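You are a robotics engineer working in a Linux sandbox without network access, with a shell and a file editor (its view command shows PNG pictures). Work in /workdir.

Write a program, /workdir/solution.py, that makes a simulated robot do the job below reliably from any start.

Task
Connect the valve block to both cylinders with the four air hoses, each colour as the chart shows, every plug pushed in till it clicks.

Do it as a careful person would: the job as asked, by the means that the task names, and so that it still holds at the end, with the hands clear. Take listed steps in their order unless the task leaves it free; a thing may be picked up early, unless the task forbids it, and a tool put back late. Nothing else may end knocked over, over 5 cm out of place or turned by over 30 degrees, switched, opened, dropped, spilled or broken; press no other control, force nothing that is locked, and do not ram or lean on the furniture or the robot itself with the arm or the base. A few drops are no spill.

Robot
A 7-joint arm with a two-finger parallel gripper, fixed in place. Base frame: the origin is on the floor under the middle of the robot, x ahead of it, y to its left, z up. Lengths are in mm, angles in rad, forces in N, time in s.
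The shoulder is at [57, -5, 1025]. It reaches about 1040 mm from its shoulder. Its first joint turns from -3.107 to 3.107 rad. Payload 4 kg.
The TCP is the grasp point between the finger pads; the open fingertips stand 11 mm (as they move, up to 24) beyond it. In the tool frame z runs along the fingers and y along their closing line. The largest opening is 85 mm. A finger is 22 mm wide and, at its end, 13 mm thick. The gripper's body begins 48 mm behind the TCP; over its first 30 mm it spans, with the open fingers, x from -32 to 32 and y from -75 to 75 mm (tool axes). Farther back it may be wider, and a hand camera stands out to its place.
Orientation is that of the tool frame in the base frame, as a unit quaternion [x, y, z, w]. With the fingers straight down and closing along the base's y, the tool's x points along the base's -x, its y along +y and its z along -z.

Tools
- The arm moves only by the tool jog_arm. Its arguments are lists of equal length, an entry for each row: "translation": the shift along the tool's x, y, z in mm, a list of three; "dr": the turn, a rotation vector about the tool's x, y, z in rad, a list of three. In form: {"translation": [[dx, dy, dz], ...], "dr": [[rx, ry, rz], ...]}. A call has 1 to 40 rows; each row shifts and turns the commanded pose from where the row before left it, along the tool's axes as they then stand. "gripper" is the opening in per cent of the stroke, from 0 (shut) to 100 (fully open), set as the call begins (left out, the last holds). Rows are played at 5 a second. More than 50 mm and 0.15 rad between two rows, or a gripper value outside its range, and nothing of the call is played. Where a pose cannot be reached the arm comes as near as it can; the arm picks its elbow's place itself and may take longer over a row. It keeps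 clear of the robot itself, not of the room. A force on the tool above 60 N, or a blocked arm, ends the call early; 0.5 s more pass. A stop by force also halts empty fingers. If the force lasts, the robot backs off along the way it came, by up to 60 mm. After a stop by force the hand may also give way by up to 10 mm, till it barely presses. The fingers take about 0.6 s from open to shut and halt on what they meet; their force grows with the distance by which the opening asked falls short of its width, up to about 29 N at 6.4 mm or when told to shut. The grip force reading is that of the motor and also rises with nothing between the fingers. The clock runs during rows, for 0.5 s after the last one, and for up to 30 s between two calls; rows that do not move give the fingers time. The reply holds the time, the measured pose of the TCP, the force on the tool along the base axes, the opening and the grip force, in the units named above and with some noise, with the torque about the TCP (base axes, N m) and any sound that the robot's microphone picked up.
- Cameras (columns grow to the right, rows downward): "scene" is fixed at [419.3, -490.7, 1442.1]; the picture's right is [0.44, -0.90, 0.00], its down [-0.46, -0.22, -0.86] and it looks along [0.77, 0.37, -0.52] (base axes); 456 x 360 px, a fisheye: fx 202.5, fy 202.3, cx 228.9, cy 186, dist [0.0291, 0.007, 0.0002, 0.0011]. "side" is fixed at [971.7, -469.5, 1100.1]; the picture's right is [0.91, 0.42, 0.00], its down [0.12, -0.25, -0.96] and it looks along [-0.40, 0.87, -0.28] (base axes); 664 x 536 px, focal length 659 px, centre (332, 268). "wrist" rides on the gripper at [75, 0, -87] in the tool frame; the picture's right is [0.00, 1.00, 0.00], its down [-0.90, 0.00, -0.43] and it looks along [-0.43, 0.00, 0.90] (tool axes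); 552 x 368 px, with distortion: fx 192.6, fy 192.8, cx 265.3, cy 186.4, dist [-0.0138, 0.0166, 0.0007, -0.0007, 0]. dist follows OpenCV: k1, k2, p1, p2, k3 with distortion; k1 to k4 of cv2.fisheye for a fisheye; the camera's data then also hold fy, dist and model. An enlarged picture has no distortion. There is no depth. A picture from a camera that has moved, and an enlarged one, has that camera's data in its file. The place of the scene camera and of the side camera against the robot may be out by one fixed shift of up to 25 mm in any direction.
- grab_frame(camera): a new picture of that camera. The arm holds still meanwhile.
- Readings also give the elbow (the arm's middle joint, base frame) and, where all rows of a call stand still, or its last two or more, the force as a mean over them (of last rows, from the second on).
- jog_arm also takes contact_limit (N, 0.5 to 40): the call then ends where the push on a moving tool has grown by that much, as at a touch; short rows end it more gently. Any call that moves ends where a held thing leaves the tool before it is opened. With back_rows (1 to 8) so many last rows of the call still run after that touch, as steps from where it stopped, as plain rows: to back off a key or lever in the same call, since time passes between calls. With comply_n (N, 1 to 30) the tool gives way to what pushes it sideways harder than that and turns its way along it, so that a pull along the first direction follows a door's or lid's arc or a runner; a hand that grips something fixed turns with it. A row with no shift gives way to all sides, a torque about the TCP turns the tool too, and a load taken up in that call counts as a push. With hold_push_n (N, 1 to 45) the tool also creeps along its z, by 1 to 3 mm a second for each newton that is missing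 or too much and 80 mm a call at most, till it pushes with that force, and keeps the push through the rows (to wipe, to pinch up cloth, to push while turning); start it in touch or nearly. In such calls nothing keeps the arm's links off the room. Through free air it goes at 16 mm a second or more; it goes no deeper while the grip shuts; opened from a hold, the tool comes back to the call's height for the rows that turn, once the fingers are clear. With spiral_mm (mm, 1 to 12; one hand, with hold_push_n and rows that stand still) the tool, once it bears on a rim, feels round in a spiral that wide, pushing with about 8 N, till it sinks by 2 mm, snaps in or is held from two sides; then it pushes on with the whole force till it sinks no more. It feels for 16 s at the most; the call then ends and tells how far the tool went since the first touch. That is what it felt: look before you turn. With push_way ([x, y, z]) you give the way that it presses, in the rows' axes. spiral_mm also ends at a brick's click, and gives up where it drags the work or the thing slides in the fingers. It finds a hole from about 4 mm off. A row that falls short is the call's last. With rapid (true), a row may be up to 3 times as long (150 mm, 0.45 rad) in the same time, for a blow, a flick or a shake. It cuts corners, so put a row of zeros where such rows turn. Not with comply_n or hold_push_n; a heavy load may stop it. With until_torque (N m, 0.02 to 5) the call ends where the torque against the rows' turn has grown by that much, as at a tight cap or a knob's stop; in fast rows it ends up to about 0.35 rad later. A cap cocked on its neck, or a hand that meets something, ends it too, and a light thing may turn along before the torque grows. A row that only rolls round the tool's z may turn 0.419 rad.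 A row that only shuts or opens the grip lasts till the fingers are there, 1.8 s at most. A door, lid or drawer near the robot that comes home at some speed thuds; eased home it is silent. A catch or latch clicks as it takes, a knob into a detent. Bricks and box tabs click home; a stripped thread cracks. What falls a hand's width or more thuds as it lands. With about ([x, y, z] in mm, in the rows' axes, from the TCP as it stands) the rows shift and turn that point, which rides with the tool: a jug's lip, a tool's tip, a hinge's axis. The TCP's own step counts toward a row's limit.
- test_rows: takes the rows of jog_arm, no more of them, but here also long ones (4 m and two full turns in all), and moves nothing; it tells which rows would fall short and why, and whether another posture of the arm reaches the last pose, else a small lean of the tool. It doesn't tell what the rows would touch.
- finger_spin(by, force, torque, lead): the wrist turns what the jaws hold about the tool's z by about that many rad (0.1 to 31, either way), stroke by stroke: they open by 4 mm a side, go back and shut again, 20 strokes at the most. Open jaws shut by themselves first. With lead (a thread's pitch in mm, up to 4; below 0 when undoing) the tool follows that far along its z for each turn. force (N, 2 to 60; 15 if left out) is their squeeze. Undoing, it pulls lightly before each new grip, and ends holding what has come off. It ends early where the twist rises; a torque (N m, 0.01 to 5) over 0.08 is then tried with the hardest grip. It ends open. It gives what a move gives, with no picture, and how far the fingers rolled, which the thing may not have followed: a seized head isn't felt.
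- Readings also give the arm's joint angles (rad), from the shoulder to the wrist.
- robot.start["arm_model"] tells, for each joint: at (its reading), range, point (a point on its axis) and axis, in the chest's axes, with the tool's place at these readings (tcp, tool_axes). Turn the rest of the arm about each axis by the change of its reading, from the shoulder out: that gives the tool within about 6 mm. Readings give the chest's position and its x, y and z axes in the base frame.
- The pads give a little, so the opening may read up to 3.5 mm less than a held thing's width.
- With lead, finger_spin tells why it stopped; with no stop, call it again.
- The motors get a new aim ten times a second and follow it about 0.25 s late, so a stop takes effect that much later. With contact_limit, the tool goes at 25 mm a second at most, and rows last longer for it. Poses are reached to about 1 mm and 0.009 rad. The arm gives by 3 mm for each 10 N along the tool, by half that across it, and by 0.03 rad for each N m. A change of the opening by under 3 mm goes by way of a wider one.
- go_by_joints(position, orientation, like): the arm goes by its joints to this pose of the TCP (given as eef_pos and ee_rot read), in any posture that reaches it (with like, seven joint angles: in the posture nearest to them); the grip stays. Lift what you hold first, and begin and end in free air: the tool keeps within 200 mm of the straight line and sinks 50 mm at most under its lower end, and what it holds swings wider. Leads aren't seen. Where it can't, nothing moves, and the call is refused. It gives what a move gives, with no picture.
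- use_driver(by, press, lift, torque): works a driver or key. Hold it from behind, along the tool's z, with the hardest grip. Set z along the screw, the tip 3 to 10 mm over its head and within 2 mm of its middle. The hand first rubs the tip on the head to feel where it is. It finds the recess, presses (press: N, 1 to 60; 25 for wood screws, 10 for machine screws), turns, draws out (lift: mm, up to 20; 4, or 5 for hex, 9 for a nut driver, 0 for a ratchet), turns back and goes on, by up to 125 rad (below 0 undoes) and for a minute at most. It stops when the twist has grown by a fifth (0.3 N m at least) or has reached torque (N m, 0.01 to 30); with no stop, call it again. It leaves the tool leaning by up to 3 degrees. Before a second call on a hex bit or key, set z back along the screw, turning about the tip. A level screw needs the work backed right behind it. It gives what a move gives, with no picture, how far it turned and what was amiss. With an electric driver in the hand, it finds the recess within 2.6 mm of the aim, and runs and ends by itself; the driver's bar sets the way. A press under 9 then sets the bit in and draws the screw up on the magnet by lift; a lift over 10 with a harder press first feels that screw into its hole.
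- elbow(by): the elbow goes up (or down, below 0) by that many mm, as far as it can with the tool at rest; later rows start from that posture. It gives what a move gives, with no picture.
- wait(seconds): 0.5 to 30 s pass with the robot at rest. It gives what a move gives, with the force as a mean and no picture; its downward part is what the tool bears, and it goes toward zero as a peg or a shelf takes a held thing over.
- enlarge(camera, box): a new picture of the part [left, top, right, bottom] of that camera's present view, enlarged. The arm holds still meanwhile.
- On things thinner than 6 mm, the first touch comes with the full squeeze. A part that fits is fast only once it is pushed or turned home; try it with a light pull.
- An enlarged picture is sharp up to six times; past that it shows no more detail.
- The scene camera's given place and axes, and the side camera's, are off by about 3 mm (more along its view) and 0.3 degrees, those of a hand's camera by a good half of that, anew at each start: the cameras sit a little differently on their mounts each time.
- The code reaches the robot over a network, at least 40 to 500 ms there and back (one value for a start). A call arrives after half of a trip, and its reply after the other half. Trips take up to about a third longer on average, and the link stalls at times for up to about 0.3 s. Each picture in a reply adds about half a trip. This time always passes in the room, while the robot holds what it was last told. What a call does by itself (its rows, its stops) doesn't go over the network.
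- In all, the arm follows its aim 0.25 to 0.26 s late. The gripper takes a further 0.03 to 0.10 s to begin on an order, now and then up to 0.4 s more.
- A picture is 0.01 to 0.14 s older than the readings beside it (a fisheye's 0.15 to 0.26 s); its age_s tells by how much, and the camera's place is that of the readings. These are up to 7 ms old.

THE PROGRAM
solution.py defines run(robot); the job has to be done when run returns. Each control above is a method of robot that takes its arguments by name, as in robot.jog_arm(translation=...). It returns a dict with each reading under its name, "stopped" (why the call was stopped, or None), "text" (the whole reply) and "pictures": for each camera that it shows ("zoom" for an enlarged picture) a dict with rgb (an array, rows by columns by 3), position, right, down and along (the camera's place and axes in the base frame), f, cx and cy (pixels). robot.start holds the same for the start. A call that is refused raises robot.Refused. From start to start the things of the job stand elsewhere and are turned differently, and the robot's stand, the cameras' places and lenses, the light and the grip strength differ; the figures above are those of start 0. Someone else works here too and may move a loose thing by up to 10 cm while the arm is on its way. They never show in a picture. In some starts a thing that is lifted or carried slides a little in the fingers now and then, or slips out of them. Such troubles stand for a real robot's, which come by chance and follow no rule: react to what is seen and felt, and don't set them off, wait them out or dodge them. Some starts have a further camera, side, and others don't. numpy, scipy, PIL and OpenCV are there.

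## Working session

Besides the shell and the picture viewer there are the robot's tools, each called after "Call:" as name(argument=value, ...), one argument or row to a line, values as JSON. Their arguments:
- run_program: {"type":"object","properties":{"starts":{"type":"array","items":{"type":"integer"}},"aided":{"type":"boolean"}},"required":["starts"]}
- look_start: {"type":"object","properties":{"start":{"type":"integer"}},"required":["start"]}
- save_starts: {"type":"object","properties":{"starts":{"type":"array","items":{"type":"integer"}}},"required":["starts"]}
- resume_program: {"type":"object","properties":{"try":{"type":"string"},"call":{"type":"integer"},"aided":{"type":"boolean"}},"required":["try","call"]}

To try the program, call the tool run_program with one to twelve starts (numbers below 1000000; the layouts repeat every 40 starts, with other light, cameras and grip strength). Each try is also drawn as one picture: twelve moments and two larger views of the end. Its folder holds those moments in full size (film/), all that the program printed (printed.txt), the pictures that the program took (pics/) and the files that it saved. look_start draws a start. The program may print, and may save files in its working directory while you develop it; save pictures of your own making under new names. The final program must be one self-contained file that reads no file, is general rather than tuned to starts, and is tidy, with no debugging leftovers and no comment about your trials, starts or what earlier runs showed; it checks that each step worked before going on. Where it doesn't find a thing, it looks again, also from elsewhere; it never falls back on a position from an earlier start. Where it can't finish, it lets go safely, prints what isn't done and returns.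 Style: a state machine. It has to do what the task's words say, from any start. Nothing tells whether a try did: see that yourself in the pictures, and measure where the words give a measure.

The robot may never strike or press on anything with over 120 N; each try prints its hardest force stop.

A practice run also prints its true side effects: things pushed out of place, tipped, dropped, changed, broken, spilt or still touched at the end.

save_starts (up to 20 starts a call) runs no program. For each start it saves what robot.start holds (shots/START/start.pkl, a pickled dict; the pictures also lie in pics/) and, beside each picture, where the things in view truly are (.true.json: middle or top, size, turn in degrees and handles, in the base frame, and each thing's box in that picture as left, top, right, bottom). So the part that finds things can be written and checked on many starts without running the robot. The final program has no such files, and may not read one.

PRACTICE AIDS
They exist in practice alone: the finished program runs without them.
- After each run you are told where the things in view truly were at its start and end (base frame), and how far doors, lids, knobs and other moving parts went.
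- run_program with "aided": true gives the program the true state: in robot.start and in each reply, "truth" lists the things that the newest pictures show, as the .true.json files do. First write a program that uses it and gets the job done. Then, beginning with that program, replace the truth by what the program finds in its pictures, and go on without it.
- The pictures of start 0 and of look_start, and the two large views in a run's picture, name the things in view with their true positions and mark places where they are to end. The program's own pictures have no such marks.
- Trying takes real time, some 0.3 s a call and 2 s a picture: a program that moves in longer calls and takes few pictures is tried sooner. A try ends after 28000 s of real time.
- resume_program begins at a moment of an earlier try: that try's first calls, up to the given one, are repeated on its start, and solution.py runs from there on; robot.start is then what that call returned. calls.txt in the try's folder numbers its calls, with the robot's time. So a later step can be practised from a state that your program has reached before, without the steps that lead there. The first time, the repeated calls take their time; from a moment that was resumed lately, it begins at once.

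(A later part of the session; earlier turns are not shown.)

```bash
cd /workdir && wc -l src/*.py && cat src/e_job.py
```

```text
  231 src/a_head.py
  216 src/b_plug.py
  234 src/c_arm.py
  208 src/d_plan.py
   29 src/dev.py
  537 src/e_job.py
 1455 total

# ---------------------------------------------------------------- the job

class State(enum.Enum):
    FIND_RAIL = enum.auto()
    MEASURE_PORTS = enum.auto()
    READ_CHART = enum.auto()
    SURVEY = enum.auto()
    CHOOSE = enum.auto()
    TRACE_HOSE = enum.auto()
    DRAW_IN = enum.auto()
    EXAMINE = enum.auto()
    GRASP = enum.auto()
    SHIFT = enum.auto()
    HOIST = enum.auto()
    CARRY = enum.auto()
    AIM = enum.auto()
    PUSH = enum.auto()
    PUT_DOWN = enum.auto()
    LET_GO = enum.auto()
    INSPECT = enum.auto()
    REGRASP = enum.auto()
    PARK = enum.auto()
    DONE = enum.auto()


VIEW_H, HOVER_H, CARRY_H, HANG_H = 280.0, 105.0, 100.0, 485.0
HANG_BACK = 85.0
STAND_OFF, SEATED_GAP = 26.0, 6.0
# A held plug sags, so it is aimed above the bore; after each miss by the next of these.
AIM_ABOVE = (0.6, 2.0, -1.0)
MOST_TRIES = 12


class Job:
    def __init__(self, robot):
        self.arm = Arm(robot)
        self.kinematics = self.arm.kinematics
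        self.table = table_colour(self.arm.wide.rgb)
        self.rail = self.bench = self.wiring = None
        self.tries, self.sweeps = Counter(), Counter()
        self.expected, self.vain = {}, {colour: [] for colour in COLOURS}
        self.colour = self.port = self.plug = self.landing = self.hold = self.held = self.mouth = None
        self.misses, self.doubtful, self.confirmed = 0, set(), set()
        self.lookouts = self.look_around()

    def run(self):
        state = State.FIND_RAIL
        while state is not State.DONE:
            trace("==", state.name, self.colour, self.port)  #DEV
            try:
                state = getattr(self, state.name.lower())()
            except self.arm.robot.Refused as why:
                print(f"Refused during {state.name}: {why}")
                state = State.DONE if state is State.PARK else State.PARK

    # ---- helpers

    def pose_at(self, u, w, h, turn=0.0, pitch=0.0):
        heading = self.rail.heading + turn
        return self.kinematics.within_reach(Pose(self.rail.world([u, w, h]), heading, lean_toward(heading, pitch)))

    def at_height(self, pose, h):
        return self.kinematics.within_reach(pose.at_height(self.rail.table + h))

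    def aloft(self, pose, h):
        """The pose at a height, turned back as far as the wrist needs it up there."""
        roll, limit = self.kinematics.roll(pose), np.interp(h, (150, 330), (ROLL_LIMIT, JOINT_ROLL))
        return self.at_height(Pose(pose.place, pose.heading - roll + np.clip(roll, -limit, limit)), h)

    def look_around(self):
        """Pictures of the table from ever new places."""
        arm = self.arm
        ahead, z = self.kinematics.azimuth(arm.tcp), max(arm.tcp[2], 1100.0)
        yield arm.wide
        for radius, side in itertools.product((340, 450), (0, 0.6, -0.6, 1.2, -1.2)):
            place = self.kinematics.shoulder * [1, 1, 0] + radius * level(ahead + side) + z * UP
            if arm.tcp[2] < z - 100:
                arm.move(arm.pose.at_height(z - 100))
            arm.jump(arm.nearest_turn(Pose(place, ahead + side), self.kinematics.roll(arm.pose)))
            arm.move(arm.pose, rest=1)
            yield arm.look("search")

    def open_ports(self, colour):
        return [port for port in self.wiring[colour] if port not in self.bench.seated]

    def to_do(self):
        return [colour for colour in COLOURS if self.open_ports(colour) and self.tries[colour] < MOST_TRIES]

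    def tether(self):
        """The port that already holds the other end of the hose in work, if any."""
        return next((port for port in self.wiring[self.colour] if port in self.bench.seated), None)

    def rise(self, h):
        if self.arm.pose.place[2] < self.rail.table + h - 1:
            self.arm.move(self.at_height(self.arm.pose, h))

    def travel(self, pose):
        """Take the empty hand to a pose high over the table, and get the elbow up on the way."""
        arm, roll = self.arm, self.kinematics.roll
        self.rise(200)
        if abs(arm.reply["joint angles"][2]) > 0.5 or abs(roll(arm.pose) - roll(pose)) > 2.5:
            arm.move(Pose(pose.place, pose.heading - roll(pose) + np.clip(roll(arm.pose), -2.5, 2.5), pose.lean))
            arm.jump(pose)
        return arm.move(arm.nearest_turn(pose, roll(pose)), rest=2, gripper=100)

    def scan(self, w, u=-40.0):
        """Look down on a stretch of the table and note what lies there."""
        self.travel(self.arm.nearest_turn(self.pose_at(u, np.clip(w, -380, 380), VIEW_H, np.pi)))
        picture = self.arm.zoom(self.rail.world([u - 15, w, 0]), 1.5, "over")
        self.bench.update(picture, self.bench.loose_scores(picture, self.table))
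        trace("seen", [p for c in COLOURS for p in self.bench.plugs[c]])  #DEV

    def lies_under(self, colour):
        """Whether another loose hose lies across this one."""
        for other in COLOURS:
            places = self.bench.touching(colour, other)
            if other != colour and len(self.open_ports(other)) == 2 and len(places) > 3:
                picture = self.arm.zoom(places.mean(0), 3.0, "cross")
                scores = self.bench.loose_scores(picture, self.table)
                below, above = (cuts(picture, scores, *pair, self.rail.table) for pair in ((colour, other), (other, colour)))
                trace("cuts", colour, other, below, above)  #DEV
                if below > above:
                    return True
        return False

    def ways(self, colour):
        """Ways to begin a hose, as (cost, colour, plug, port, landing of the far plug)."""
        bench, ways = self.bench, []
        plugs, loop = bench.plugs[colour][:2], PORT_W[list(self.wiring[colour])]
        buried = [plug for other in COLOURS if other != colour for plug in bench.plugs[other][:len(self.open_ports(other))]
                  if loop.min() - 60 < self.rail.local(plug.place)[1] < loop.max() + 60]
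        base = 0.1 * COLOURS.index(colour) + 0.8 * len(buried) + 1.5 * self.lies_under(colour) + 0.5 * self.tries[colour]
        for plug in plugs:
            taking = min((grasp.cost for grasp in bench.grasps(plug)), default=20)
            bend = sum(np.sign(np.cross(plug.axis, other.place - plug.place)[2]) for other in plugs)
            for side in (-1, 1):
                port = min(self.wiring[colour], key=lambda port: side * PORT_W[port])
                laying, *landing = bench.landing(colour, port, side, self.wiring)
                ways.append((base + taking + laying + 0.5 * (bend * side < 0), colour, plug, port, landing))
                trace("way", ways[-1][:4], base, laying, bend * side)  #DEV
        return ways

    def setback(self, grasp):
        """What speaks against a grasp after like ones have come to nothing."""
        return sum(0.5 * (other.width == grasp.width) + (np.linalg.norm(other.pose.place - grasp.pose.place) < 12)
                   for other in self.vain[self.colour] if other.direct == grasp.direct)

    def stand_off(self, heading):
        """The hand's pose with the held plug a little before its port, at the turn nearest to a heading."""
        place = self.rail.ports[self.port] - (PLUG_TIP + STAND_OFF) * self.rail.axes[:, 0] + HOLD_DEPTH * UP
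        return Pose(place, heading + wrap(self.rail.heading - heading))

    def swings(self, pose):
        """The turn of the wrist at a pose, and the swing from there to the port, that suit both arm and hose."""
        goal, roll = self.stand_off(pose.heading), self.kinematics.roll
        tether = self.tether()
        side = 0 if tether is None else np.sign(self.rail.local(pose.place)[1] - PORT_W[tether])
        natural = wrap(goal.heading - pose.heading + 1.3 * side) - 1.3 * side
        options = []
        for swing, turns in itertools.product((natural, natural - 2 * np.pi * np.sign(natural)), (-1, 0, 1)):
            start = self.arm.nearest_turn(pose, 2 * np.pi * turns)
            worst = max(abs(roll(start)), abs(roll(Pose(goal.place, start.heading + swing))))
            options.append((worst + 10 * (worst > ROLL_LIMIT) + 3 * abs(side) * (swing != natural), start, swing))
        return min(options, key=lambda option: option[0])[1:]

    def carried(self, *poses, **options):
        """Move with a plug in the hand; tells whether it is still there."""
        self.arm.move(*map(self.kinematics.within_reach, poses), **options)
        return self.arm.gap > 0.6 * self.hold.width

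    def look_at_hold(self):
        """Measure how the plug sits between the fingers; returns the picture."""
        arm = self.arm
        picture = arm.zoom(arm.tcp + arm.tool @ [-24, 0, HOLD_DEPTH], 3.6, "held")
        guess = Plug(self.colour, arm.tcp + arm.tool @ self.held.place, arm.tool @ self.held.axis)
        plug = fit_plug(picture, colour_scores(picture.rgb, self.table), guess, [6, 1.5, 3, 0.03, 0.2])
        self.held = Plug(self.colour, (plug.place - arm.tcp) @ arm.tool, plug.axis @ arm.tool, plug.misfit)
        trace("held", self.held.place, self.held.axis * 100, plug.misfit)  #DEV
        note("held", (len(_KEPT) - 1, plug.__dict__))  #DEV
        return picture

    def depth(self):
        """How far the held plug's tip is inside its port."""
        return (self.arm.tcp + self.arm.tool @ self.held.at(PLUG_TIP) - self.mouth) @ self.rail.axes[:, 0]

    # ---- states

    def find_rail(self):
        self.rail = next(filter(None, map(find_rail, self.lookouts)), None)
        _RAIL[0] = self.rail  #DEV
        return State.MEASURE_PORTS if self.rail else State.PARK

    def measure_ports(self):
        arm, sightings = self.arm, []
        first = arm.nearest_turn(self.pose_at(-80, -130, VIEW_H, 0.5, 0.2), -np.pi + 0.5)
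        arm.move(Pose(first.place, arm.pose.heading))
        arm.jump(first)
        for u, w, h, turn, pitch in ((-70, -160, 120, 0.45, 0.2), (-60, 0, 120, 0, 0.45), (-70, 160, 120, -0.3, 0.1)):
            arm.move(arm.nearest_turn(self.pose_at(u, w, h, turn, pitch), self.kinematics.roll(arm.pose)), rest=3)
            if not sightings:
                self.table = table_colour(arm.look("table").rgb)
            picture = arm.zoom(self.rail.world([0, 0.85 * w, PORT_H]), 2.2, "ports")
            sightings.append((picture, find_bores(picture, self.table, self.rail)))
        if sum(len(bores) >= 2 for _, bores in sightings) < 2:
            return State.FIND_RAIL
        rail, correction, miss = fit_rail(self.rail, sightings)
        if miss > 0.5:
            return State.FIND_RAIL
        self.rail, arm.correction = rail, correction
        self.bench = Bench(self.rail, self.kinematics)
        _RAIL[0] = self.rail  #DEV
        trace("rail", self.rail.origin, self.rail.heading, arm.correction[:3], 1000 * arm.correction[3:], miss)  #DEV
        note("rail", (self.rail.origin, self.rail.heading, arm.correction, self.table))  #DEV
        return State.READ_CHART

    def read_chart(self):
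        arm = self.arm
        for w, h, pitch in ((0, 280, 0.8), (-90, 250, 0.9), (90, 250, 0.9), (0, 200, 1.0)):
            arm.move(arm.nearest_turn(self.pose_at(-10, w, h, 0, pitch), self.kinematics.roll(arm.pose)), rest=2)
            picture = arm.look("chart")
            toward = picture.origin + 400 * locate_chart(picture, self.bench.loose_scores(picture, self.table))
            for times in (2.2, 1.7):
                self.wiring = read_wiring(arm.zoom(toward, times, "chartz"), self.rail)
                if self.wiring:
                    trace("wiring", self.wiring)  #DEV
                    return State.SURVEY
        return State.PARK

    def survey(self):
        self.scan(-330)
        self.scan(330)
        return State.CHOOSE

    def choose(self):
        """Pick the next plug and its port: the free end of a begun hose, else the hose that is easiest to begin."""
        bench, rail = self.bench, self.rail
        todo = self.to_do()
        if self.doubtful or not todo:
            return State.INSPECT
        colour = min(todo, key=lambda colour: (len(self.open_ports(colour)), colour != self.colour))
        likely = [rail.local(plug.place)[1] for plug in bench.plugs[colour][:1]] or self.expected.get(colour, [])
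        for w, u in [(w, -40) for w in likely] + list(itertools.product((0, 330, -330), (-40, -110))):
            self.scan(w, u)
            if bench.plugs[colour]:
                break
        else:
            self.colour = colour
            return State.TRACE_HOSE
        if len(self.open_ports(colour)) == 1:
            self.colour, self.plug, self.port = colour, bench.plugs[colour][0], self.open_ports(colour)[0]
        else:
            near = [other for other in todo if any(abs(rail.local(plug.place)[1] - w) < 260 for plug in bench.plugs[other])]
            ways = [way for other in {colour, *near} for way in self.ways(other)]
            _, self.colour, self.plug, self.port, self.landing = min(ways, key=lambda way: way[0])
        self.tries[self.colour] += 1
        return State.EXAMINE

    def trace_hose(self):
        """Follow a hose whose plug doesn't show to where it ends."""
        colour, tether = self.colour, self.tether()
        if tether is not None:
            self.scan(PORT_W[tether])
        self.plug, self.port = self.bench.hidden_plug(colour, tether), self.open_ports(colour)[0]
        self.tries[colour] += 1 if self.plug else 4
        trace("end", self.plug)  #DEV
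        if self.plug is None:
            return State.CHOOSE
        return State.DRAW_IN if tether is not None and self.rail.local(self.plug.place)[0] < EDGE_U + 30 else State.EXAMINE

    def draw_in(self):
        """Draw an end that hangs over the edge back onto the table, with the hose running between the fingers."""
        arm, rail, w0 = self.arm, self.rail, PORT_W[self.tether()]
        course = rail.local([place for place, _ in self.bench.course(self.colour, self.tether())])
        u, w, _ = course[np.argmax(course[:, 0] < LANE_U[0])]
        paths = {side: [(u, w), (u, w0 + side * 220), (LAY_U, w0 + side * 375)] for side in (1, -1)}

        def cost(side):
            places = rail.world([[*place, 0] for place in np.linspace(paths[side][:2], paths[side][1:], 8).reshape(-1, 2)])
            return (0.5 * np.mean(self.bench.distance_to_clutter(places, self.colour) < 25)
                    + 9 * (abs(paths[side][2][1]) > LANE_W) + self.sweeps[self.colour, side])

        side = min(paths, key=cost)
        self.sweeps[self.colour, side] += 1
        self.expected[self.colour] = [paths[side][2][1]]
        poses = [arm.nearest_turn(self.pose_at(u, w, 26.5, np.pi)) for u, w in paths[side]]
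        self.travel(self.at_height(poses[0], 200))
        arm.move(poses[0].shifted(50 * UP), gripper=100 * 30 / FULL_GAP)
        if arm.move(poses[0], step=4, contact_limit=4) or arm.tcp[2] < poses[0].place[2] + 3:
            arm.move(*poses[1:], step=10, contact_limit=8)
        return State.LET_GO

    def examine(self):
        """Look at the plug from close above, and decide how to take it."""
        arm, bench, plug = self.arm, self.bench, self.plug
        for _ in range(3):
            hover = Pose(plug.at(10), heading_of(plug.axis))
            h = next((h for h in np.arange(HOVER_H, VIEW_H, 10) if bench.room(self.at_height(hover, h), FULL_GAP) > 15), VIEW_H)
            hover, _ = self.swings(self.at_height(hover, h))
            arm.move(self.at_height(hover, max(h, arm.pose.place[2] - self.rail.table - 100)), hover, rest=2)
            picture = arm.zoom(plug.at(-5), 2.8, "plug")
            scores = bench.loose_scores(picture, self.table)
            bench.update(picture, scores)
            near = min(bench.plugs[self.colour], key=lambda other: np.linalg.norm(other.place - plug.place), default=None)
            if near is None or not picture.holds(picture.project(near.place), 10):
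                near = bench.hidden_plug(self.colour, self.tether())
            if near is None or not picture.holds(picture.project(near.place), 10):
                return State.CHOOSE
            moved = np.linalg.norm(near.place - plug.place) > 25 or near.axis @ plug.axis < 0.8
            plug = near
            if not moved:
                break
        if not plug.hidden:
            plug = fit_plug(picture, scores, plug, [3, 3, 4, 0.12, 0.15])
        trace("fit", near, plug)  #DEV
        note("plug", (len(_KEPT) - 1, plug.__dict__))  #DEV
        if plug.place[2] < self.rail.table + PLUG_RADIUS + 4:
            plug.place = picture.on_plane(picture.project(plug.place), self.rail.table + PLUG_RADIUS)[0]
        end = None if plug.hidden else bench.hidden_plug(self.colour, self.tether())
        options = [(grasp.cost + 3 * (other is end) + self.setback(grasp), other, grasp)
                   for other in filter(None, (plug, end)) for grasp in bench.grasps(other)]
        if not options:
            return State.CHOOSE
        _, self.plug, self.hold = min(options, key=lambda option: option[0])
        trace("grasp", self.hold.pose, self.hold.gap, self.hold.width, self.hold.direct, self.hold.cost)  #DEV
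        return State.GRASP

    def grasp(self):
        arm, hold = self.arm, self.hold
        self.vain[self.colour].append(hold)
        pose = self.swings(hold.pose)[0] if hold.direct else arm.nearest_turn(hold.pose)
        if abs(pose.heading - arm.pose.heading) > 0.5:
            self.rise(160)
        arm.move(self.at_height(pose, arm.pose.place[2] - self.rail.table), gripper=100 * hold.gap / FULL_GAP)
        if not arm.move(pose.shifted(50 * UP)) or not arm.settle(pose.shifted(22 * UP), 0.8):
            return State.LET_GO
        low = arm.pose.shifted(-22 * UP)
        if not (arm.move(low.shifted(7 * UP), step=4, contact_limit=4) and arm.move(low, step=2, rest=1, contact_limit=3)):
            arm.move(arm.pose.shifted(0.5 * UP), rest=1)
        short = arm.tcp[2] - pose.place[2]
        if short > 8:
            return State.LET_GO
        arm.grip(0)
        if not hold.width - 3.8 < arm.gap < hold.width + 4:
            return State.LET_GO
        self.held = Plug(self.colour, np.array([*((self.plug.place - arm.tcp) @ arm.tool * [1, 0, 1])]), self.plug.axis @ arm.tool * [1, 0, 1])
        if not hold.direct or short > 3.5 or arm.gap > hold.width + 0.6:
            return State.SHIFT
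        self.misses = 0
        return State.HOIST if self.tether() is None else State.CARRY

    def shift(self):
        """Move a plug that lies badly to a free place nearby."""
        arm = self.arm
        pose = self.bench.free_place(self.plug, arm.pose, self.tether())
        trace("shift", pose)  #DEV
        back = -35 * self.plug.hidden * level(heading_of(self.plug.axis))
        if pose and self.carried(arm.pose.shifted(8 * UP), arm.pose.shifted(back + 28 * UP), pose.shifted(28 * UP),
                                 step=12, turn=0.1, contact_limit=8):
            arm.move(arm.pose.at_height(pose.place[2]), step=3, contact_limit=3)
        return State.LET_GO

    def hoist(self):
        """Lift the whole hose, turn it toward the rail, and lay it out with its far plug at the landing."""
        arm, rail = self.arm, self.rail
        start, (touchdown, end) = arm.pose, self.landing
        goal = self.stand_off(start.heading + self.swings(start)[1])
        u, w, _ = rail.local(start.place + 70 * level(start.heading))
        high = self.aloft(Pose(rail.world([np.clip(u, -140, -40), np.clip(w, -420, 420), 0]), start.heading), HANG_H)
        heading = self.aloft(Pose(touchdown, goal.heading), HANG_H).heading
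        over = self.aloft(Pose(touchdown + HANG_BACK * level(heading), heading), HANG_H)
        across = [self.aloft(high.toward(over, part), HANG_H) for part in (0.25, 0.5, 0.75, 1)]
        down = [self.aloft(over.toward(goal, np.sin(angle)), CARRY_H + 340 * np.cos(angle))
                for angle in np.linspace(0, np.pi / 2, 7)]
        self.bench.forget(self.colour)
        self.expected[self.colour] = [w]
        if not self.carried(start.shifted(30 * UP), start.toward(high, 0.3).at_height(rail.table + 150), high, step=20):
            return State.LET_GO
        self.expected[self.colour] = [rail.local(end)[1]]
        if self.carried(*across, step=18, turn=0.1, rest=4) and self.carried(*down, step=18):
            return State.AIM
        return State.LET_GO

    def carry(self):
        """Bring the second plug of a hose to its port."""
        arm = self.arm
        start = arm.pose
        goal = self.stand_off(start.heading + self.swings(start)[1])
        over = self.at_height(goal.shifted(-15 * self.rail.axes[:, 0]), CARRY_H)
        h = CARRY_H
        while h < 200 and min(self.bench.room(self.at_height(start.toward(over, part), h), 15) for part in np.linspace(0, 1, 12)) < 10:
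            h += 10
        self.bench.forget(self.colour)
        self.expected[self.colour] = [PORT_W[self.port]]
        if not self.carried(start.shifted(30 * UP), self.at_height(start.toward(over, 0.1), h), self.at_height(over, h), over,
                            step=20, turn=0.1, contact_limit=7):
            return State.LET_GO
        return State.PUT_DOWN if arm.reply["stopped"] else State.AIM

    def aim(self):
        """Hold the plug level before its port, look at both, and line them up."""
        arm, rail = self.arm, self.rail
        inward = rail.axes[:, 0]

        def presenting(mouth, distance):
            pitch = np.clip(np.arcsin(self.held.axis[2]), -0.04, 0.45)
            pose = Pose(mouth, self.stand_off(arm.pose.heading).heading, lean_toward(rail.heading, pitch))
            return pose.shifted(-distance * inward - pose.rotation.apply(self.held.at(PLUG_TIP)))

        for _ in range(3):
            if not self.carried(presenting(rail.ports[self.port], STAND_OFF), step=15, rest=3):
                return State.LET_GO
            tip = self.held.at(PLUG_TIP)
            picture = self.look_at_hold()
            x, _, z = self.held.place
            if self.held.misfit > 0.55 or not (-9 < x < 5 and z < 21.5 and -0.14 < self.held.axis[2] < 0.5):
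                return State.PUT_DOWN
            if np.linalg.norm(self.held.at(PLUG_TIP) - tip) < 1.8:
                break
        self.mouth = rail.ports[self.port]
        bores = find_bores(picture, self.table, rail, 4.0)
        if self.port in bores:
            ray = picture.rays(bores[self.port])[0]
            self.mouth = picture.origin + ray * (ray @ (self.mouth - picture.origin))
        arm.settle(presenting(self.mouth + AIM_ABOVE[self.misses] * UP, 4.0), 0.6)
        return State.PUSH if arm.gap > 9 else State.LET_GO

    def push(self):
        """Push the plug in till it clicks, and try it with a light pull."""
        arm, inward = self.arm, self.rail.axes[:, 0]
        at_mouth = arm.pose.shifted(-self.depth() * inward)

        def go(depth, **options):
            return arm.move(at_mouth.shifted(depth * inward), **options)

        for aim in (9, 14, 19, 23, 27)[int(self.depth() > 3):]:
            go(aim, step=2.5, rest=2, contact_limit=10 if aim == 9 else 20)
            clicked = "snap" in str(arm.reply.get("heard"))
            if aim == 9: trace("depth", self.depth())  #DEV
            if clicked or self.depth() < 3 or arm.force @ inward < -29:
                break
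            at_mouth = at_mouth.shifted((arm.force - (arm.force @ inward) * inward) * [0.2, 0.2, 0.3])
        deepest = self.depth()
        if clicked:
            go(deepest - 4.5, step=4, rest=3)
            trace("pull", deepest, self.depth(), arm.force @ inward, clicked)  #DEV
            if deepest - self.depth() < 2 and arm.force @ inward > 2:
                go(deepest - 0.5, rest=1)
                self.bench.seated[self.port], self.vain[self.colour] = self.colour, []
                return State.LET_GO
        trace("MISS", deepest, arm.force @ self.rail.axes, clicked)  #DEV
        arm.zoom(self.mouth, 5, "rim")  #DEV
        go(deepest, step=4)
        if not go(-STAND_OFF, step=3, contact_limit=16) or arm.gap < 9:
            go(self.depth() + 2, rest=1)
            self.doubtful.add(self.port)
            return State.LET_GO
        self.misses += 1
        return State.AIM if self.misses < len(AIM_ABOVE) else State.PUT_DOWN

    def put_down(self):
        """Lay a badly held plug on the table, to take it anew."""
        arm = self.arm
        plug = Plug(self.colour, arm.tcp + arm.tool @ self.held.place, arm.tool @ self.held.axis)
        pose = self.bench.free_place(plug, arm.pose, self.tether())
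        if pose:
            self.expected[self.colour] = [self.rail.local(pose.place)[1]]
            pose = pose.at_height(max(pose.place[2], self.rail.table + 25))
            if self.carried(self.at_height(arm.pose, 80), self.at_height(pose, 80), pose.shifted(20 * UP), step=15):
                arm.move(pose, step=3, contact_limit=3)
        return State.LET_GO

    def let_go(self):
        arm = self.arm
        arm.grip(max(arm.gap + 11, 16))
        arm.move(self.kinematics.within_reach(arm.pose.shifted(45 * UP)), step=15)
        return State.CHOOSE

    def inspect(self):
        """Look whether each plug that has clicked is still home, and whether a doubtful one sticks in its port."""
        arm, rail, seated = self.arm, self.rail, self.bench.seated
        colours = {port: colour for colour, ports in self.wiring.items() for port in ports}
        self.confirmed = set()
        for group in ((0, 1), (2, 3, 4, 5), (6, 7)):
            ports, w = [port for port in group if port in seated or port in self.doubtful], PORT_W[list(group)].mean()
            if not ports:
                continue
            self.travel(arm.nearest_turn(self.pose_at(-50, w, 190, np.pi)))
            picture = arm.zoom(rail.world([-15, w, PORT_H]), 3.0, "seat")
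            scores = colour_scores(picture.rgb, self.table)
            for port in ports:
                plug = plug_in_port(picture, scores, rail, port, colours[port])
                trace("seat", port, plug)  #DEV
                if plug and port in seated and rail.local(plug.at(SLEEVE_FRONT))[0] > -SEATED_GAP:
                    self.confirmed.add(port)
                    continue
                seated.pop(port, None)
                self.doubtful.discard(port)
                if plug and self.tries[plug.colour] < MOST_TRIES:
                    self.colour, self.port, self.plug = plug.colour, port, plug
                    return State.REGRASP
        return State.CHOOSE if self.to_do() else State.PARK

    def regrasp(self):
        """Take hold of a plug that sticks half in its port."""
        arm = self.arm
        self.tries[self.colour] += 3
        pose = arm.nearest_turn(Pose(self.plug.at(-2) + HOLD_DEPTH * UP, self.rail.heading))
        self.travel(self.at_height(pose, 200))
        arm.move(pose.shifted(35 * UP), gripper=100 * 25 / FULL_GAP)
        arm.settle(pose.shifted(28 * UP), 0.8)
        if arm.move(arm.pose.shifted(-28 * UP), step=4, rest=1, contact_limit=4):
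            arm.grip(0)
        if not 11 < arm.gap < 16.5:
            self.doubtful.add(self.port)
            return State.LET_GO
        self.held = Plug(self.colour, (self.plug.place - arm.tcp) @ arm.tool, self.plug.axis @ arm.tool)
        self.mouth, self.misses = self.rail.ports[self.port], 0
        return State.PUSH

    def park(self):
        """Leave the hand open and clear, and tell what isn't done."""
        if self.bench:
            self.arm.grip(self.arm.gap + 11)
            self.rise(VIEW_H)
        if not self.wiring:
            print("Not done: nothing is connected; the", "chart could not be read." if self.bench else "ports were not found.")
            return State.DONE
        missing = [f"{colour} hose to {PORT_NAMES[port]}" for colour, ports in self.wiring.items()
                   for port in ports if port not in self.confirmed]
        print("Not done: " + ", ".join(missing) if missing else "All four hoses are connected as the chart shows.")
        print(list(self.tries.values()))  #DEV
        return State.DONE


def run(robot):
    Job(robot).run()
```

```bash
cd /workdir && cat src/c_arm.py src/dev.py && cat pst.py ls.py
```

```text
# ---------------------------------------------------------------- the arm

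@dataclass
class Pose:
    """A pose of the hand: fingers down, camera behind the TCP as seen along the heading.

    The heading is not wrapped, so that it tells which way the wrist has to turn.
    lean is a level rotation vector that tips the whole hand.
    """
    place: np.ndarray
    heading: float
    lean: np.ndarray = field(default_factory=lambda: np.zeros(3))

    @property
    def rotation(self):
        return Rotation.from_rotvec(self.lean) * Rotation.from_rotvec(self.heading * UP) * FINGERS_DOWN

    def shifted(self, by):
        return Pose(self.place + by, self.heading, self.lean)

    def at_height(self, z):
        return self.shifted((z - self.place[2]) * UP)

    def toward(self, other, part):
        return Pose(*(a + part * (b - a) for a, b in ((self.place, other.place), (self.heading, other.heading),
                                                      (self.lean, other.lean))))


def lean_toward(heading, angle):
    """The lean that makes the fingers point that far toward a heading."""
    return angle * np.cross(level(heading), UP)


def hand_points(gap):
    """Points on the outside of the fingers, the gripper's body and the camera, in the tool frame."""
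    half = gap / 2
    rings = [(-11, 11, half + 13, 23), (-11, 11, half + 13, 8), (-12, 12, half + 15, -10), (-18, 18, half + 32, -25),
             (-20, 20, min(half + 50, 75), -40), (-32, 32, 72, -48), (-38, 38, 72, -78), (-45, 60, 45, -100),
             (55, 93, 22, -72), (55, 97, 22, -105)]
    return np.array([[x, y, z] for x0, x1, y1, z in rings
                     for x in np.linspace(x0, x1, 2 + int((x1 - x0) / 15))
                     for y in np.linspace(-y1, y1, 2 + int(y1 / 7))])


def clearance(points, boxes):
    """The least distance of any of the points from the boxes; below zero inside."""
    outside = np.maximum(boxes[:, 0] - points[:, None], points[:, None] - boxes[:, 1])
    return float(np.min(np.linalg.norm(np.maximum(outside, 0), axis=2) + np.minimum(outside.max(2), 0)))


class Kinematics:
    """The arm's joints, to choose a posture with the elbow up and the wrist free to turn."""

    def __init__(self, start):
        model = start["arm_model"]
        chest, origin = np.array(start["chest axes"]), np.array(start["chest position"])
        self.zero, self.limit = np.array(model["at"]), np.array(model["range"])[:, 1]
        self.points, self.axes = np.array(model["point"]) @ chest + origin, unit(np.array(model["axis"]) @ chest)
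        self.tcp, self.tool = np.array(model["tcp"]) @ chest + origin, (np.array(model["tool_axes"]) @ chest).T
        self.shoulder = np.append(self.points[0, :2], self.points[1, 2])
        self.hand_length = np.linalg.norm(self.tcp - self.points[5])
        self.upper_arm, self.forearm = (np.linalg.norm(self.points[i] - self.points[i + 2]) for i in (1, 3))
        self.folded = abs(self.upper_arm + self.forearm * np.exp(1j * self.limit[3]))

    def forward(self, joints):
        turn, shift, points, axes = np.eye(3), np.zeros(3), [], []
        for point, axis, angle in zip(self.points, self.axes, joints - self.zero):
            points.append(turn @ point + shift)
            axes.append(turn @ axis)
            step = cv2.Rodrigues(axis * angle)[0]
            turn, shift = turn @ step, shift + turn @ (point - step @ point)
        return turn @ self.tcp + shift, turn @ self.tool, np.array(points), np.array(axes)

    def azimuth(self, place):
        return heading_of(place - self.shoulder)

    def roll(self, pose):
        """The angle of the last joint with the elbow straight up."""
        return pose.heading + np.pi - self.azimuth(pose.place)

    def posture(self, pose):
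        joints = np.array([self.azimuth(pose.place), 0.7, 0, 1.6, 0, 0.85, self.roll(pose)])
        goal = pose.rotation.as_matrix()
        for _ in range(60):
            tcp, tool, points, axes = self.forward(joints)
            error = np.append((pose.place - tcp) / 300, cv2.Rodrigues(goal @ tool.T)[0])
            jacobian = np.vstack([np.cross(axes, tcp - points).T / 300, axes.T])
            inverse = jacobian.T @ np.linalg.inv(jacobian @ jacobian.T + 1e-4 * np.eye(6))
            wish = -np.sign(joints) * np.maximum(np.abs(joints) - self.limit + 0.5, 0) * [1, 1, 1, 0, 1, 1, 1]
            wish[2] -= 0.15 * joints[2]
            step = inverse @ (error - jacobian @ wish) + wish
            joints += step * min(1, 0.4 / max(np.abs(step).max(), 1e-9))
        return joints

    def wrist(self, pose):
        return pose.place - self.hand_length * pose.rotation.apply(UP) - self.shoulder

    def stretch(self, pose):
        """How far the wrist would be beyond its reach."""
        return np.linalg.norm(self.wrist(pose)) - self.upper_arm - self.forearm + REACH_MARGIN

    def cramp(self, pose):
        """How far the wrist would be too near to the shoulder."""
        return self.folded + REACH_MARGIN - np.linalg.norm(self.wrist(pose))

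    def bend(self, pose):
        """The angle between the forearm and the hand, with the elbow up."""
        wrist = self.wrist(pose)
        distance = np.linalg.norm(wrist)
        cosine = (self.forearm ** 2 + distance ** 2 - self.upper_arm ** 2) / (2 * self.forearm * distance)
        slope = np.arcsin(wrist[2] / distance) - np.arccos(np.clip(cosine, -1, 1))
        return np.arccos((np.cos(slope) * level(heading_of(wrist)) + np.sin(slope) * UP) @ pose.rotation.apply(UP))

    def within_reach(self, pose):
        """The pose, leaned outward or inward as far as is needed to reach it."""
        for angle in np.arange(0, 0.7, 0.02) * (-1 if self.cramp(pose) > 0 else 1):
            leaned = Pose(pose.place, pose.heading, pose.lean + lean_toward(self.azimuth(pose.place), angle))
            if max(self.stretch(leaned), self.cramp(leaned), self.bend(leaned) - self.limit[5] + BEND_MARGIN) <= 0:
                break
        return leaned


class Arm:
    """Moves the hand through poses, keeps track of the commanded one and takes pictures."""

    def __init__(self, robot):
        self.robot, self.reply = robot, robot.start
        self.kinematics = Kinematics(robot.start)
        self.adopt_reading()
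        self.wide = Picture(robot.start["pictures"]["wrist"])
        self.camera_place, self.camera_axes = (self.wide.origin - self.tcp) @ self.tool, self.tool.T @ self.wide.axes
        self.correction = np.zeros(6)

    @property
    def tcp(self):
        return np.array(self.reply["eef_pos"])

    @property
    def tool(self):
        return Rotation.from_quat(self.reply["ee_rot"]).as_matrix()

    @property
    def gap(self):
        return self.reply["finger_gap"]

    @property
    def force(self):
        return np.array(self.reply.get("mean force", self.reply["force"]))

    def adopt_reading(self):
        """Take the measured pose as the commanded one, with the heading that the wrist stands at."""
        turn = Rotation.from_quat(self.reply["ee_rot"]) * FINGERS_DOWN.inv()
        z = turn.apply(UP)
        lean = np.cross(UP, z) / np.sinc(np.arccos(np.clip(z[2], -1, 1)) / np.pi)
        heading = (Rotation.from_rotvec(lean).inv() * turn).as_rotvec()[2]
        near = self.reply["joint angles"][6] - np.pi + self.kinematics.azimuth(self.tcp)
        self.pose = Pose(self.tcp, near + wrap(heading - near), lean)

    def nearest_turn(self, pose, roll=0.0):
        """The same pose with the whole turn of the wrist that is nearest to a roll."""
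        off = self.kinematics.roll(pose) - roll
        return Pose(pose.place, pose.heading + wrap(off) - off, pose.lean)

    def move(self, *poses, step=45.0, turn=0.14, rest=0, **options):
        """Go through the poses in straight lines; tells whether the last one was reached."""
        path = [self.pose]
        for pose in poses:
            last = path[-1]
            angle = abs(pose.heading - last.heading) + np.linalg.norm(pose.lean - last.lean)
            count = int(np.ceil(max(np.linalg.norm(pose.place - last.place) / step, angle / turn, 1)))
            path += [last.toward(pose, (i + 1) / count) for i in range(count)]
        path += [path[-1]] * rest
        for first in range(0, len(path) - 1, 40):
            part = path[first:first + 41]
            back = [pose.rotation.inv() for pose in part]
            self.reply = self.robot.jog_arm(
                translation=[r.apply(b.place - a.place).tolist() for r, a, b in zip(back, part, part[1:])],
                dr=[(a * b.inv()).as_rotvec().tolist() for a, b in zip(back, back[1:])], **options)
            self.pose = part[-1]
            trace("move", self.pose, options, self.reply)  #DEV
            if self.reply["stopped"] or "out of reach" in self.reply["text"]:
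                self.adopt_reading()
                return False
            if np.linalg.norm(self.tcp - self.pose.place) > 12:
                self.adopt_reading()
        return True

    def settle(self, pose, tolerance=0.5):
        """Go to a pose and make up for what the hand falls short of it."""
        aim = pose
        for _ in range(4):
            if not self.move(aim, rest=2):
                return False
            miss = pose.place - self.tcp
            if np.linalg.norm(miss) < tolerance:
                break
            aim = aim.shifted(miss)
        return True

    def grip(self, gap):
        self.move(self.pose, rest=2, gripper=100 * min(gap / FULL_GAP, 1))

    def jump(self, pose):
        """Go to a pose in free air, in a good posture."""
        try:
            self.reply = self.robot.go_by_joints(position=pose.place.tolist(), orientation=pose.rotation.as_quat().tolist(),
                                                 like=self.kinematics.posture(pose).tolist())
        except self.robot.Refused as why:
            trace("refused", pose, str(why))  #DEV
            return self.move(pose)
        trace("jump", pose, {}, self.reply)  #DEV
        self.adopt_reading()
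        if self.reply["stopped"]:
            return False
        self.pose = Pose(pose.place, self.pose.heading + wrap(pose.heading - self.pose.heading), pose.lean)
        return True

    def look(self, name=None):
        reply = self.robot.grab_frame(camera="wrist")
        picture = Picture(reply["pictures"]["wrist"]).corrected(self.correction)
        keep(name, picture, self, reply)  #DEV
        return picture

    def zoom(self, point, times, name=None):
        """An enlarged picture around a point."""
        view = self.wide.placed(self.tcp + self.tool @ self.camera_place, self.tool @ self.camera_axes)
        half = view.size / times / 2
        middle = np.clip(view.project(point), half, view.size - half)
        box = np.round(np.append(middle - half, middle + half)).astype(int).tolist()
        reply = self.robot.enlarge(camera="wrist", box=box)
        picture = Picture(reply["pictures"]["zoom"]).corrected(self.correction)
        keep(name, picture, self, reply)  #DEV
        return picture
import pickle as _pk, time as _tm
_KEPT={}; _LOG=open('log.txt','w') if __name__!='offline' else None
def keep(name,picture,arm,reply):
    if name and _LOG:
        k='%03d_%s'%(len(_KEPT),name); _KEPT[k]=1
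        d=dict(picture.__dict__,tcp=arm.tcp,tool=arm.tool,truth=reply.get('truth'),gap=arm.gap)
        _pk.dump((k,d),open('pics.pkl','ab')); trace('pic',k)
def note(name,obj):
    if _LOG: _pk.dump((name,obj),open('notes.pkl','ab'))
_RAIL=[None]
def _f(v,n=1):
    if isinstance(v,np.ndarray): return '['+' '.join('%.*f'%(n,x) for x in v.ravel())+']'
    if isinstance(v,(float,np.floating)): return '%.2f'%v
    if type(v).__name__=='Pose':
        r=_RAIL[0]
        return 'P(%s %.0f l%.2f)'%(_f(r.local(v.place) if r else v.place),np.degrees(v.heading-(r.heading if r else 0)),np.linalg.norm(v.lean))
    if type(v).__name__=='Plug':
        r=_RAIL[0]
        return '%s(%s h%.0f s%.0f m%.2f)'%(v.colour,_f(r.local(v.place)),np.degrees(wrap(heading_of(v.axis)-r.heading)),np.degrees(np.arcsin(v.axis[2])),v.misfit)
    if isinstance(v,(list,tuple)): return '('+' '.join(_f(x) for x in v)+')'
    return str(v)
def trace(*a):
    if a[0] in('move','jump'):
        o=a[3]; ex=[l for l in o['text'].split('\n') if l.split(':')[0] not in ('t','eef_pos','ee_rot','force','moment','finger_gap','grasp_force','joint angles','elbow','chest position','chest axes',"joints allow a turn about the tool's z of",'mean force')]
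        s='  %.0f %s %s %s err%s F%s gap %.1f q3 %.1f q7 %.2f %s'%(o['t'],a[0],_f(a[1]),a[2] or '',_f(np.array(o['eef_pos'])-a[1].place),_f(np.array(o.get('mean force',o['force']))@(_RAIL[0].axes if _RAIL[0] else np.eye(3))),o['finger_gap'],o['joint angles'][2],o['joint angles'][6],' | '.join(e[:150] for e in ex))
    else: s=' '.join(_f(x) for x in a)
    if _LOG: _LOG.write(s+'\n'); _LOG.flush()
    else: print(s)
FIT=[0]
import sys,re,glob,numpy as np
R=[]
V=lambda k,x:[float(v) for v in re.search(k+r'\[(.*?)\]',x).group(1).split()]
for r in [d for a in sys.argv[1:] for d in sorted(glob.glob('runs/'+a+'*'))]:
    L=open(r+'/log.txt').read().split('\n')
    for i,l in enumerate(L):
        if l.startswith('== PUSH') and L[i+2].startswith('depth'):
            hl=[x for x in L[max(0,i-12):i] if x.startswith('held')]
            if not hl or any(x.startswith('MISS') for x in L[max(0,i-16):i]): continue
            held=V('held ',hl[-1]); pitch=float(hl[-1].split('[')[2].split()[2].rstrip(']'))
            e0=V('err',L[i-1]); e1=V('err',L[i+1]); F1=V('F',L[i+1]); d=float(L[i+2].split()[1])
            sn=[x for x in L[i+1:i+12] if 'snap' in x]
            F2=V('F',sn[0]) if sn else [np.nan]*3; e2=V('err',sn[0]) if sn else [np.nan]*3
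            R.append(['yrgb'.index(l.split()[2][0]),int(l.split()[3]),*held,pitch,d,*F1,e1[2]-e0[2],*F2,e2[2]-e0[2]])
R=np.array(R); np.set_printoptions(precision=1,suppress=True,linewidth=200)
N='col port x y z pitch d Fu1 Fw1 Fz1 dz1 Fu2 Fw2 Fz2 dz2'; print(len(R),N)
print(np.nanmean(R,0)); print(np.nanstd(R,0))
for p in range(8): print(np.nanmean(R[R[:,1]==p],0),(R[R[:,1]==p][:,6]<3).sum())
ok=R[:,6]>3
A=np.column_stack([np.ones(ok.sum()),R[ok,2],R[ok,4]-17,R[ok,5],R[ok,10]]); c=np.linalg.lstsq(A,R[ok,9],rcond=None)[0]; print('Fz1 ~ 1,x,z,pitch,dz',c.round(2).tolist(),np.std(R[ok,9]-A@c))
print(R[~ok][:,:7])
import sys,re,glob
# compact story of runs: one line per try; only odd tries unless -a
al='-a' in sys.argv
for r in [d for a in sys.argv[1:] if a!='-a' for d in sorted(glob.glob('runs/'+a+('*' if '_' not in a else '')))]:
    tries=[];cur=None;t=0
    for l in open(r+'/log.txt'):
        l=l.rstrip()
        if l.startswith('  '):
            t=l.split()[0]
            if cur is not None:
                if 'out of reach' in l: cur.append('!REACH(%s)'%re.search(r'row \d+: (.{0,22})',l).group(1))
                elif 'left the' in l or 'slip' in l or 'lost' in l: cur.append('!LOST')
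                elif 'stopped' in l and st not in('PUSH',): cur.append('!stop' if st!='GRASP' else '.touch')
                if 'thud' in l: cur.append('!thud')
            continue
        if l.startswith('== '):
            st=l.split()[1]
            if st=='CHOOSE': cur=['t'+str(t)]; tries.append(cur)
            elif st=='EXAMINE': cur.append(l.split()[2][0]+l.split()[3])
            elif st in('SHIFT','PUT_DOWN','REGRASP') : cur.append('!'+st)
            elif st in('HOIST','CARRY','INSPECT') and cur is not None: cur.append(st[0])
            elif st=='FIND_RAIL' and t!=0: print(r,'REFIND')
        elif l.startswith('fit'): cur.append(re.findall(r'\((.*?)\)',l)[1])
        elif l.startswith('grasp'): x=l.split(); cur.append('g%.0f/%.0f c%s'%(float(x[-4]),float(x[-3]),x[-1])+(' l'+x[-5][1:-1] if x[-5]!='l0.00)' else ''))
        elif l.startswith('held'): last=l
        elif l.startswith('pull'): cur.append('ok%.1f'%float(l.split()[1]))
        elif l.startswith('MISS'): cur.append('!'+l+' '+last)
        elif l.startswith('shift'): cur.append(l[6:])
        elif l.startswith('seat'): cur.append(l.split()[1]+':'+('%.0f'%(float(l.split()[2].split('[')[1])+18) if 'None' not in l else '!None'))
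        elif l.startswith('refused'): print(r,l[:200])
        if l.startswith('== PUT_DOWN'): cur.append(last)
    print('#',r[5:],'t',t,len(tries)-1,'tries')
    for c in tries:
        s=' '.join(c)
        if al or '!' in s or ('ok' not in s and ' I' not in s): print('  ',s)
```

```bash
cd /workdir && grep -n "def push" -A38 runs/015_start0/solution.py; sed -n 1,60p src/a_head.py; ls runs | tail -14
```

```text
1228:    def push(self):
1229-        """Push the plug in till it clicks, and try it with a light pull."""
1230-        arm, inward = self.arm, self.rail.axes[:, 0]
1231-        at_mouth = arm.pose.shifted(-self.depth() * inward)
1232-
1233-        def go(depth, **options):
1234-            return arm.move(at_mouth.shifted(depth * inward), **options)
1235-
1236-        clicked = False
1237-        if self.depth() < 3:
1238-            go(9, step=2, rest=2, contact_limit=10)
1239-            clicked = "snap" in str(arm.reply.get("heard"))
1240-        trace("depth", self.depth())  #DEV
1241-        for aim in (23, 27, 31):
1242-            if clicked or self.depth() < 3 or arm.force @ inward < -29:
1243-                break
1244-            go(aim, step=3, rest=2, contact_limit=20)
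1245-            clicked = "snap" in str(arm.reply.get("heard"))
1246-        deepest = self.depth()
1247-        if clicked:
1248-            go(deepest - 4.5, step=4, rest=3)
1249-            trace("pull", deepest, self.depth(), arm.force @ inward, clicked)  #DEV
1250-            if deepest - self.depth() < 2 and arm.force @ inward > 2:
1251-                go(deepest - 0.5, rest=1)
1252-                self.bench.seated[self.port] = self.colour
1253-                return State.LET_GO
1254-        trace("MISS", deepest, arm.force @ self.rail.axes, clicked)  #DEV
1255-        arm.zoom(self.mouth, 5, "rim")  #DEV
1256-        go(deepest, step=4)
1257-        if not go(-STAND_OFF, step=3, contact_limit=16) or arm.gap < 9:
1258-            go(self.depth() + 2, rest=1)
1259-            self.doubtful.add(self.port)
1260-            return State.LET_GO
1261-        self.misses += 1
1262-        return State.AIM if self.misses < 3 else State.PUT_DOWN
1263-
1264-    def put_down(self):
1265-        """Lay a badly held plug on the table, to take it anew."""
1266-        arm = self.arm
"""Connect a valve block to two air cylinders with four coloured hoses, as a chart shows.

Everything is found with the hand camera. Lengths are in mm, angles in rad, forces in N.
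The three blocks stand in a row, the rail. Rail coordinates are (u, w, h): u into the
ports, w to the left along the row, h above the table.
"""
import copy
import enum
import itertools
from collections import Counter
from dataclasses import dataclass, field

import cv2
import numpy as np
from scipy import ndimage
from scipy.optimize import least_squares
from scipy.spatial import cKDTree
from scipy.spatial.transform import Rotation

UP = np.array([0.0, 0.0, 1.0])
COLOURS = ("yellow", "red", "green", "blue")

# The arm and its hand.
FINGERS_DOWN = Rotation.from_quat([0, 1, 0, 0])
FULL_GAP = 85.0
REACH_MARGIN, BEND_MARGIN = 14.0, 0.27
# How far the wrist can roll: by its last joint alone, and low over the table, where the elbow helps.
JOINT_ROLL, ROLL_LIMIT = 2.8, np.pi + 0.8

# The rail: ports from left to right, as they also stand on the chart.
PORT_NAMES = ("GRIPPER OPEN", "GRIPPER SHUT", "VALVE 1", "VALVE 2", "VALVE 3", "VALVE 4",
              "STAGE UP", "STAGE DOWN")
PORT_W = np.array([218.0, 162.0, 69.0, 23.0, -23.0, -69.0, -162.0, -218.0])
PORT_H, BORE_RADIUS = 40.5, 4.2
BUTTON_U, BUTTON_H, BUTTON_PITCH = 31.0, 101.5, 46.0
# Its solid parts as boxes (lowest corner, highest corner): blocks, what stands on them, base plates, ports.
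RAIL_BOXES = np.array([[[17, -97, 0], [67, 97, 77]], [[17, 140, 0], [67, 240, 77]], [[17, -240, 0], [67, -140, 77]],
                       [[21, -85, 77], [62, 85, 104]], [[31, 160, 77], [53, 220, 116]], [[16, -214, 77], [64, -166, 107]],
                       [[9, -260, 0], [75, 260, 7]]]
                      + [[[0, w - 10.5, PORT_H - 10.5], [17, w + 10.5, PORT_H + 10.5]] for w in PORT_W])


def wrap(angle):
    return (angle + np.pi) % (2 * np.pi) - np.pi


def unit(v):
    return v / np.linalg.norm(v, axis=-1, keepdims=True)


def level(heading):
    return np.array([np.cos(heading), np.sin(heading), 0.0])


def heading_of(v):
    return float(np.arctan2(v[1], v[0]))


# ---------------------------------------------------------------- pictures

023_start5
023_start8
024_start19
024_start22
024_start28
024_start29
024_start30
024_start31
024_start32
024_start33
024_start34
024_start35
024_start36
024_start39
```

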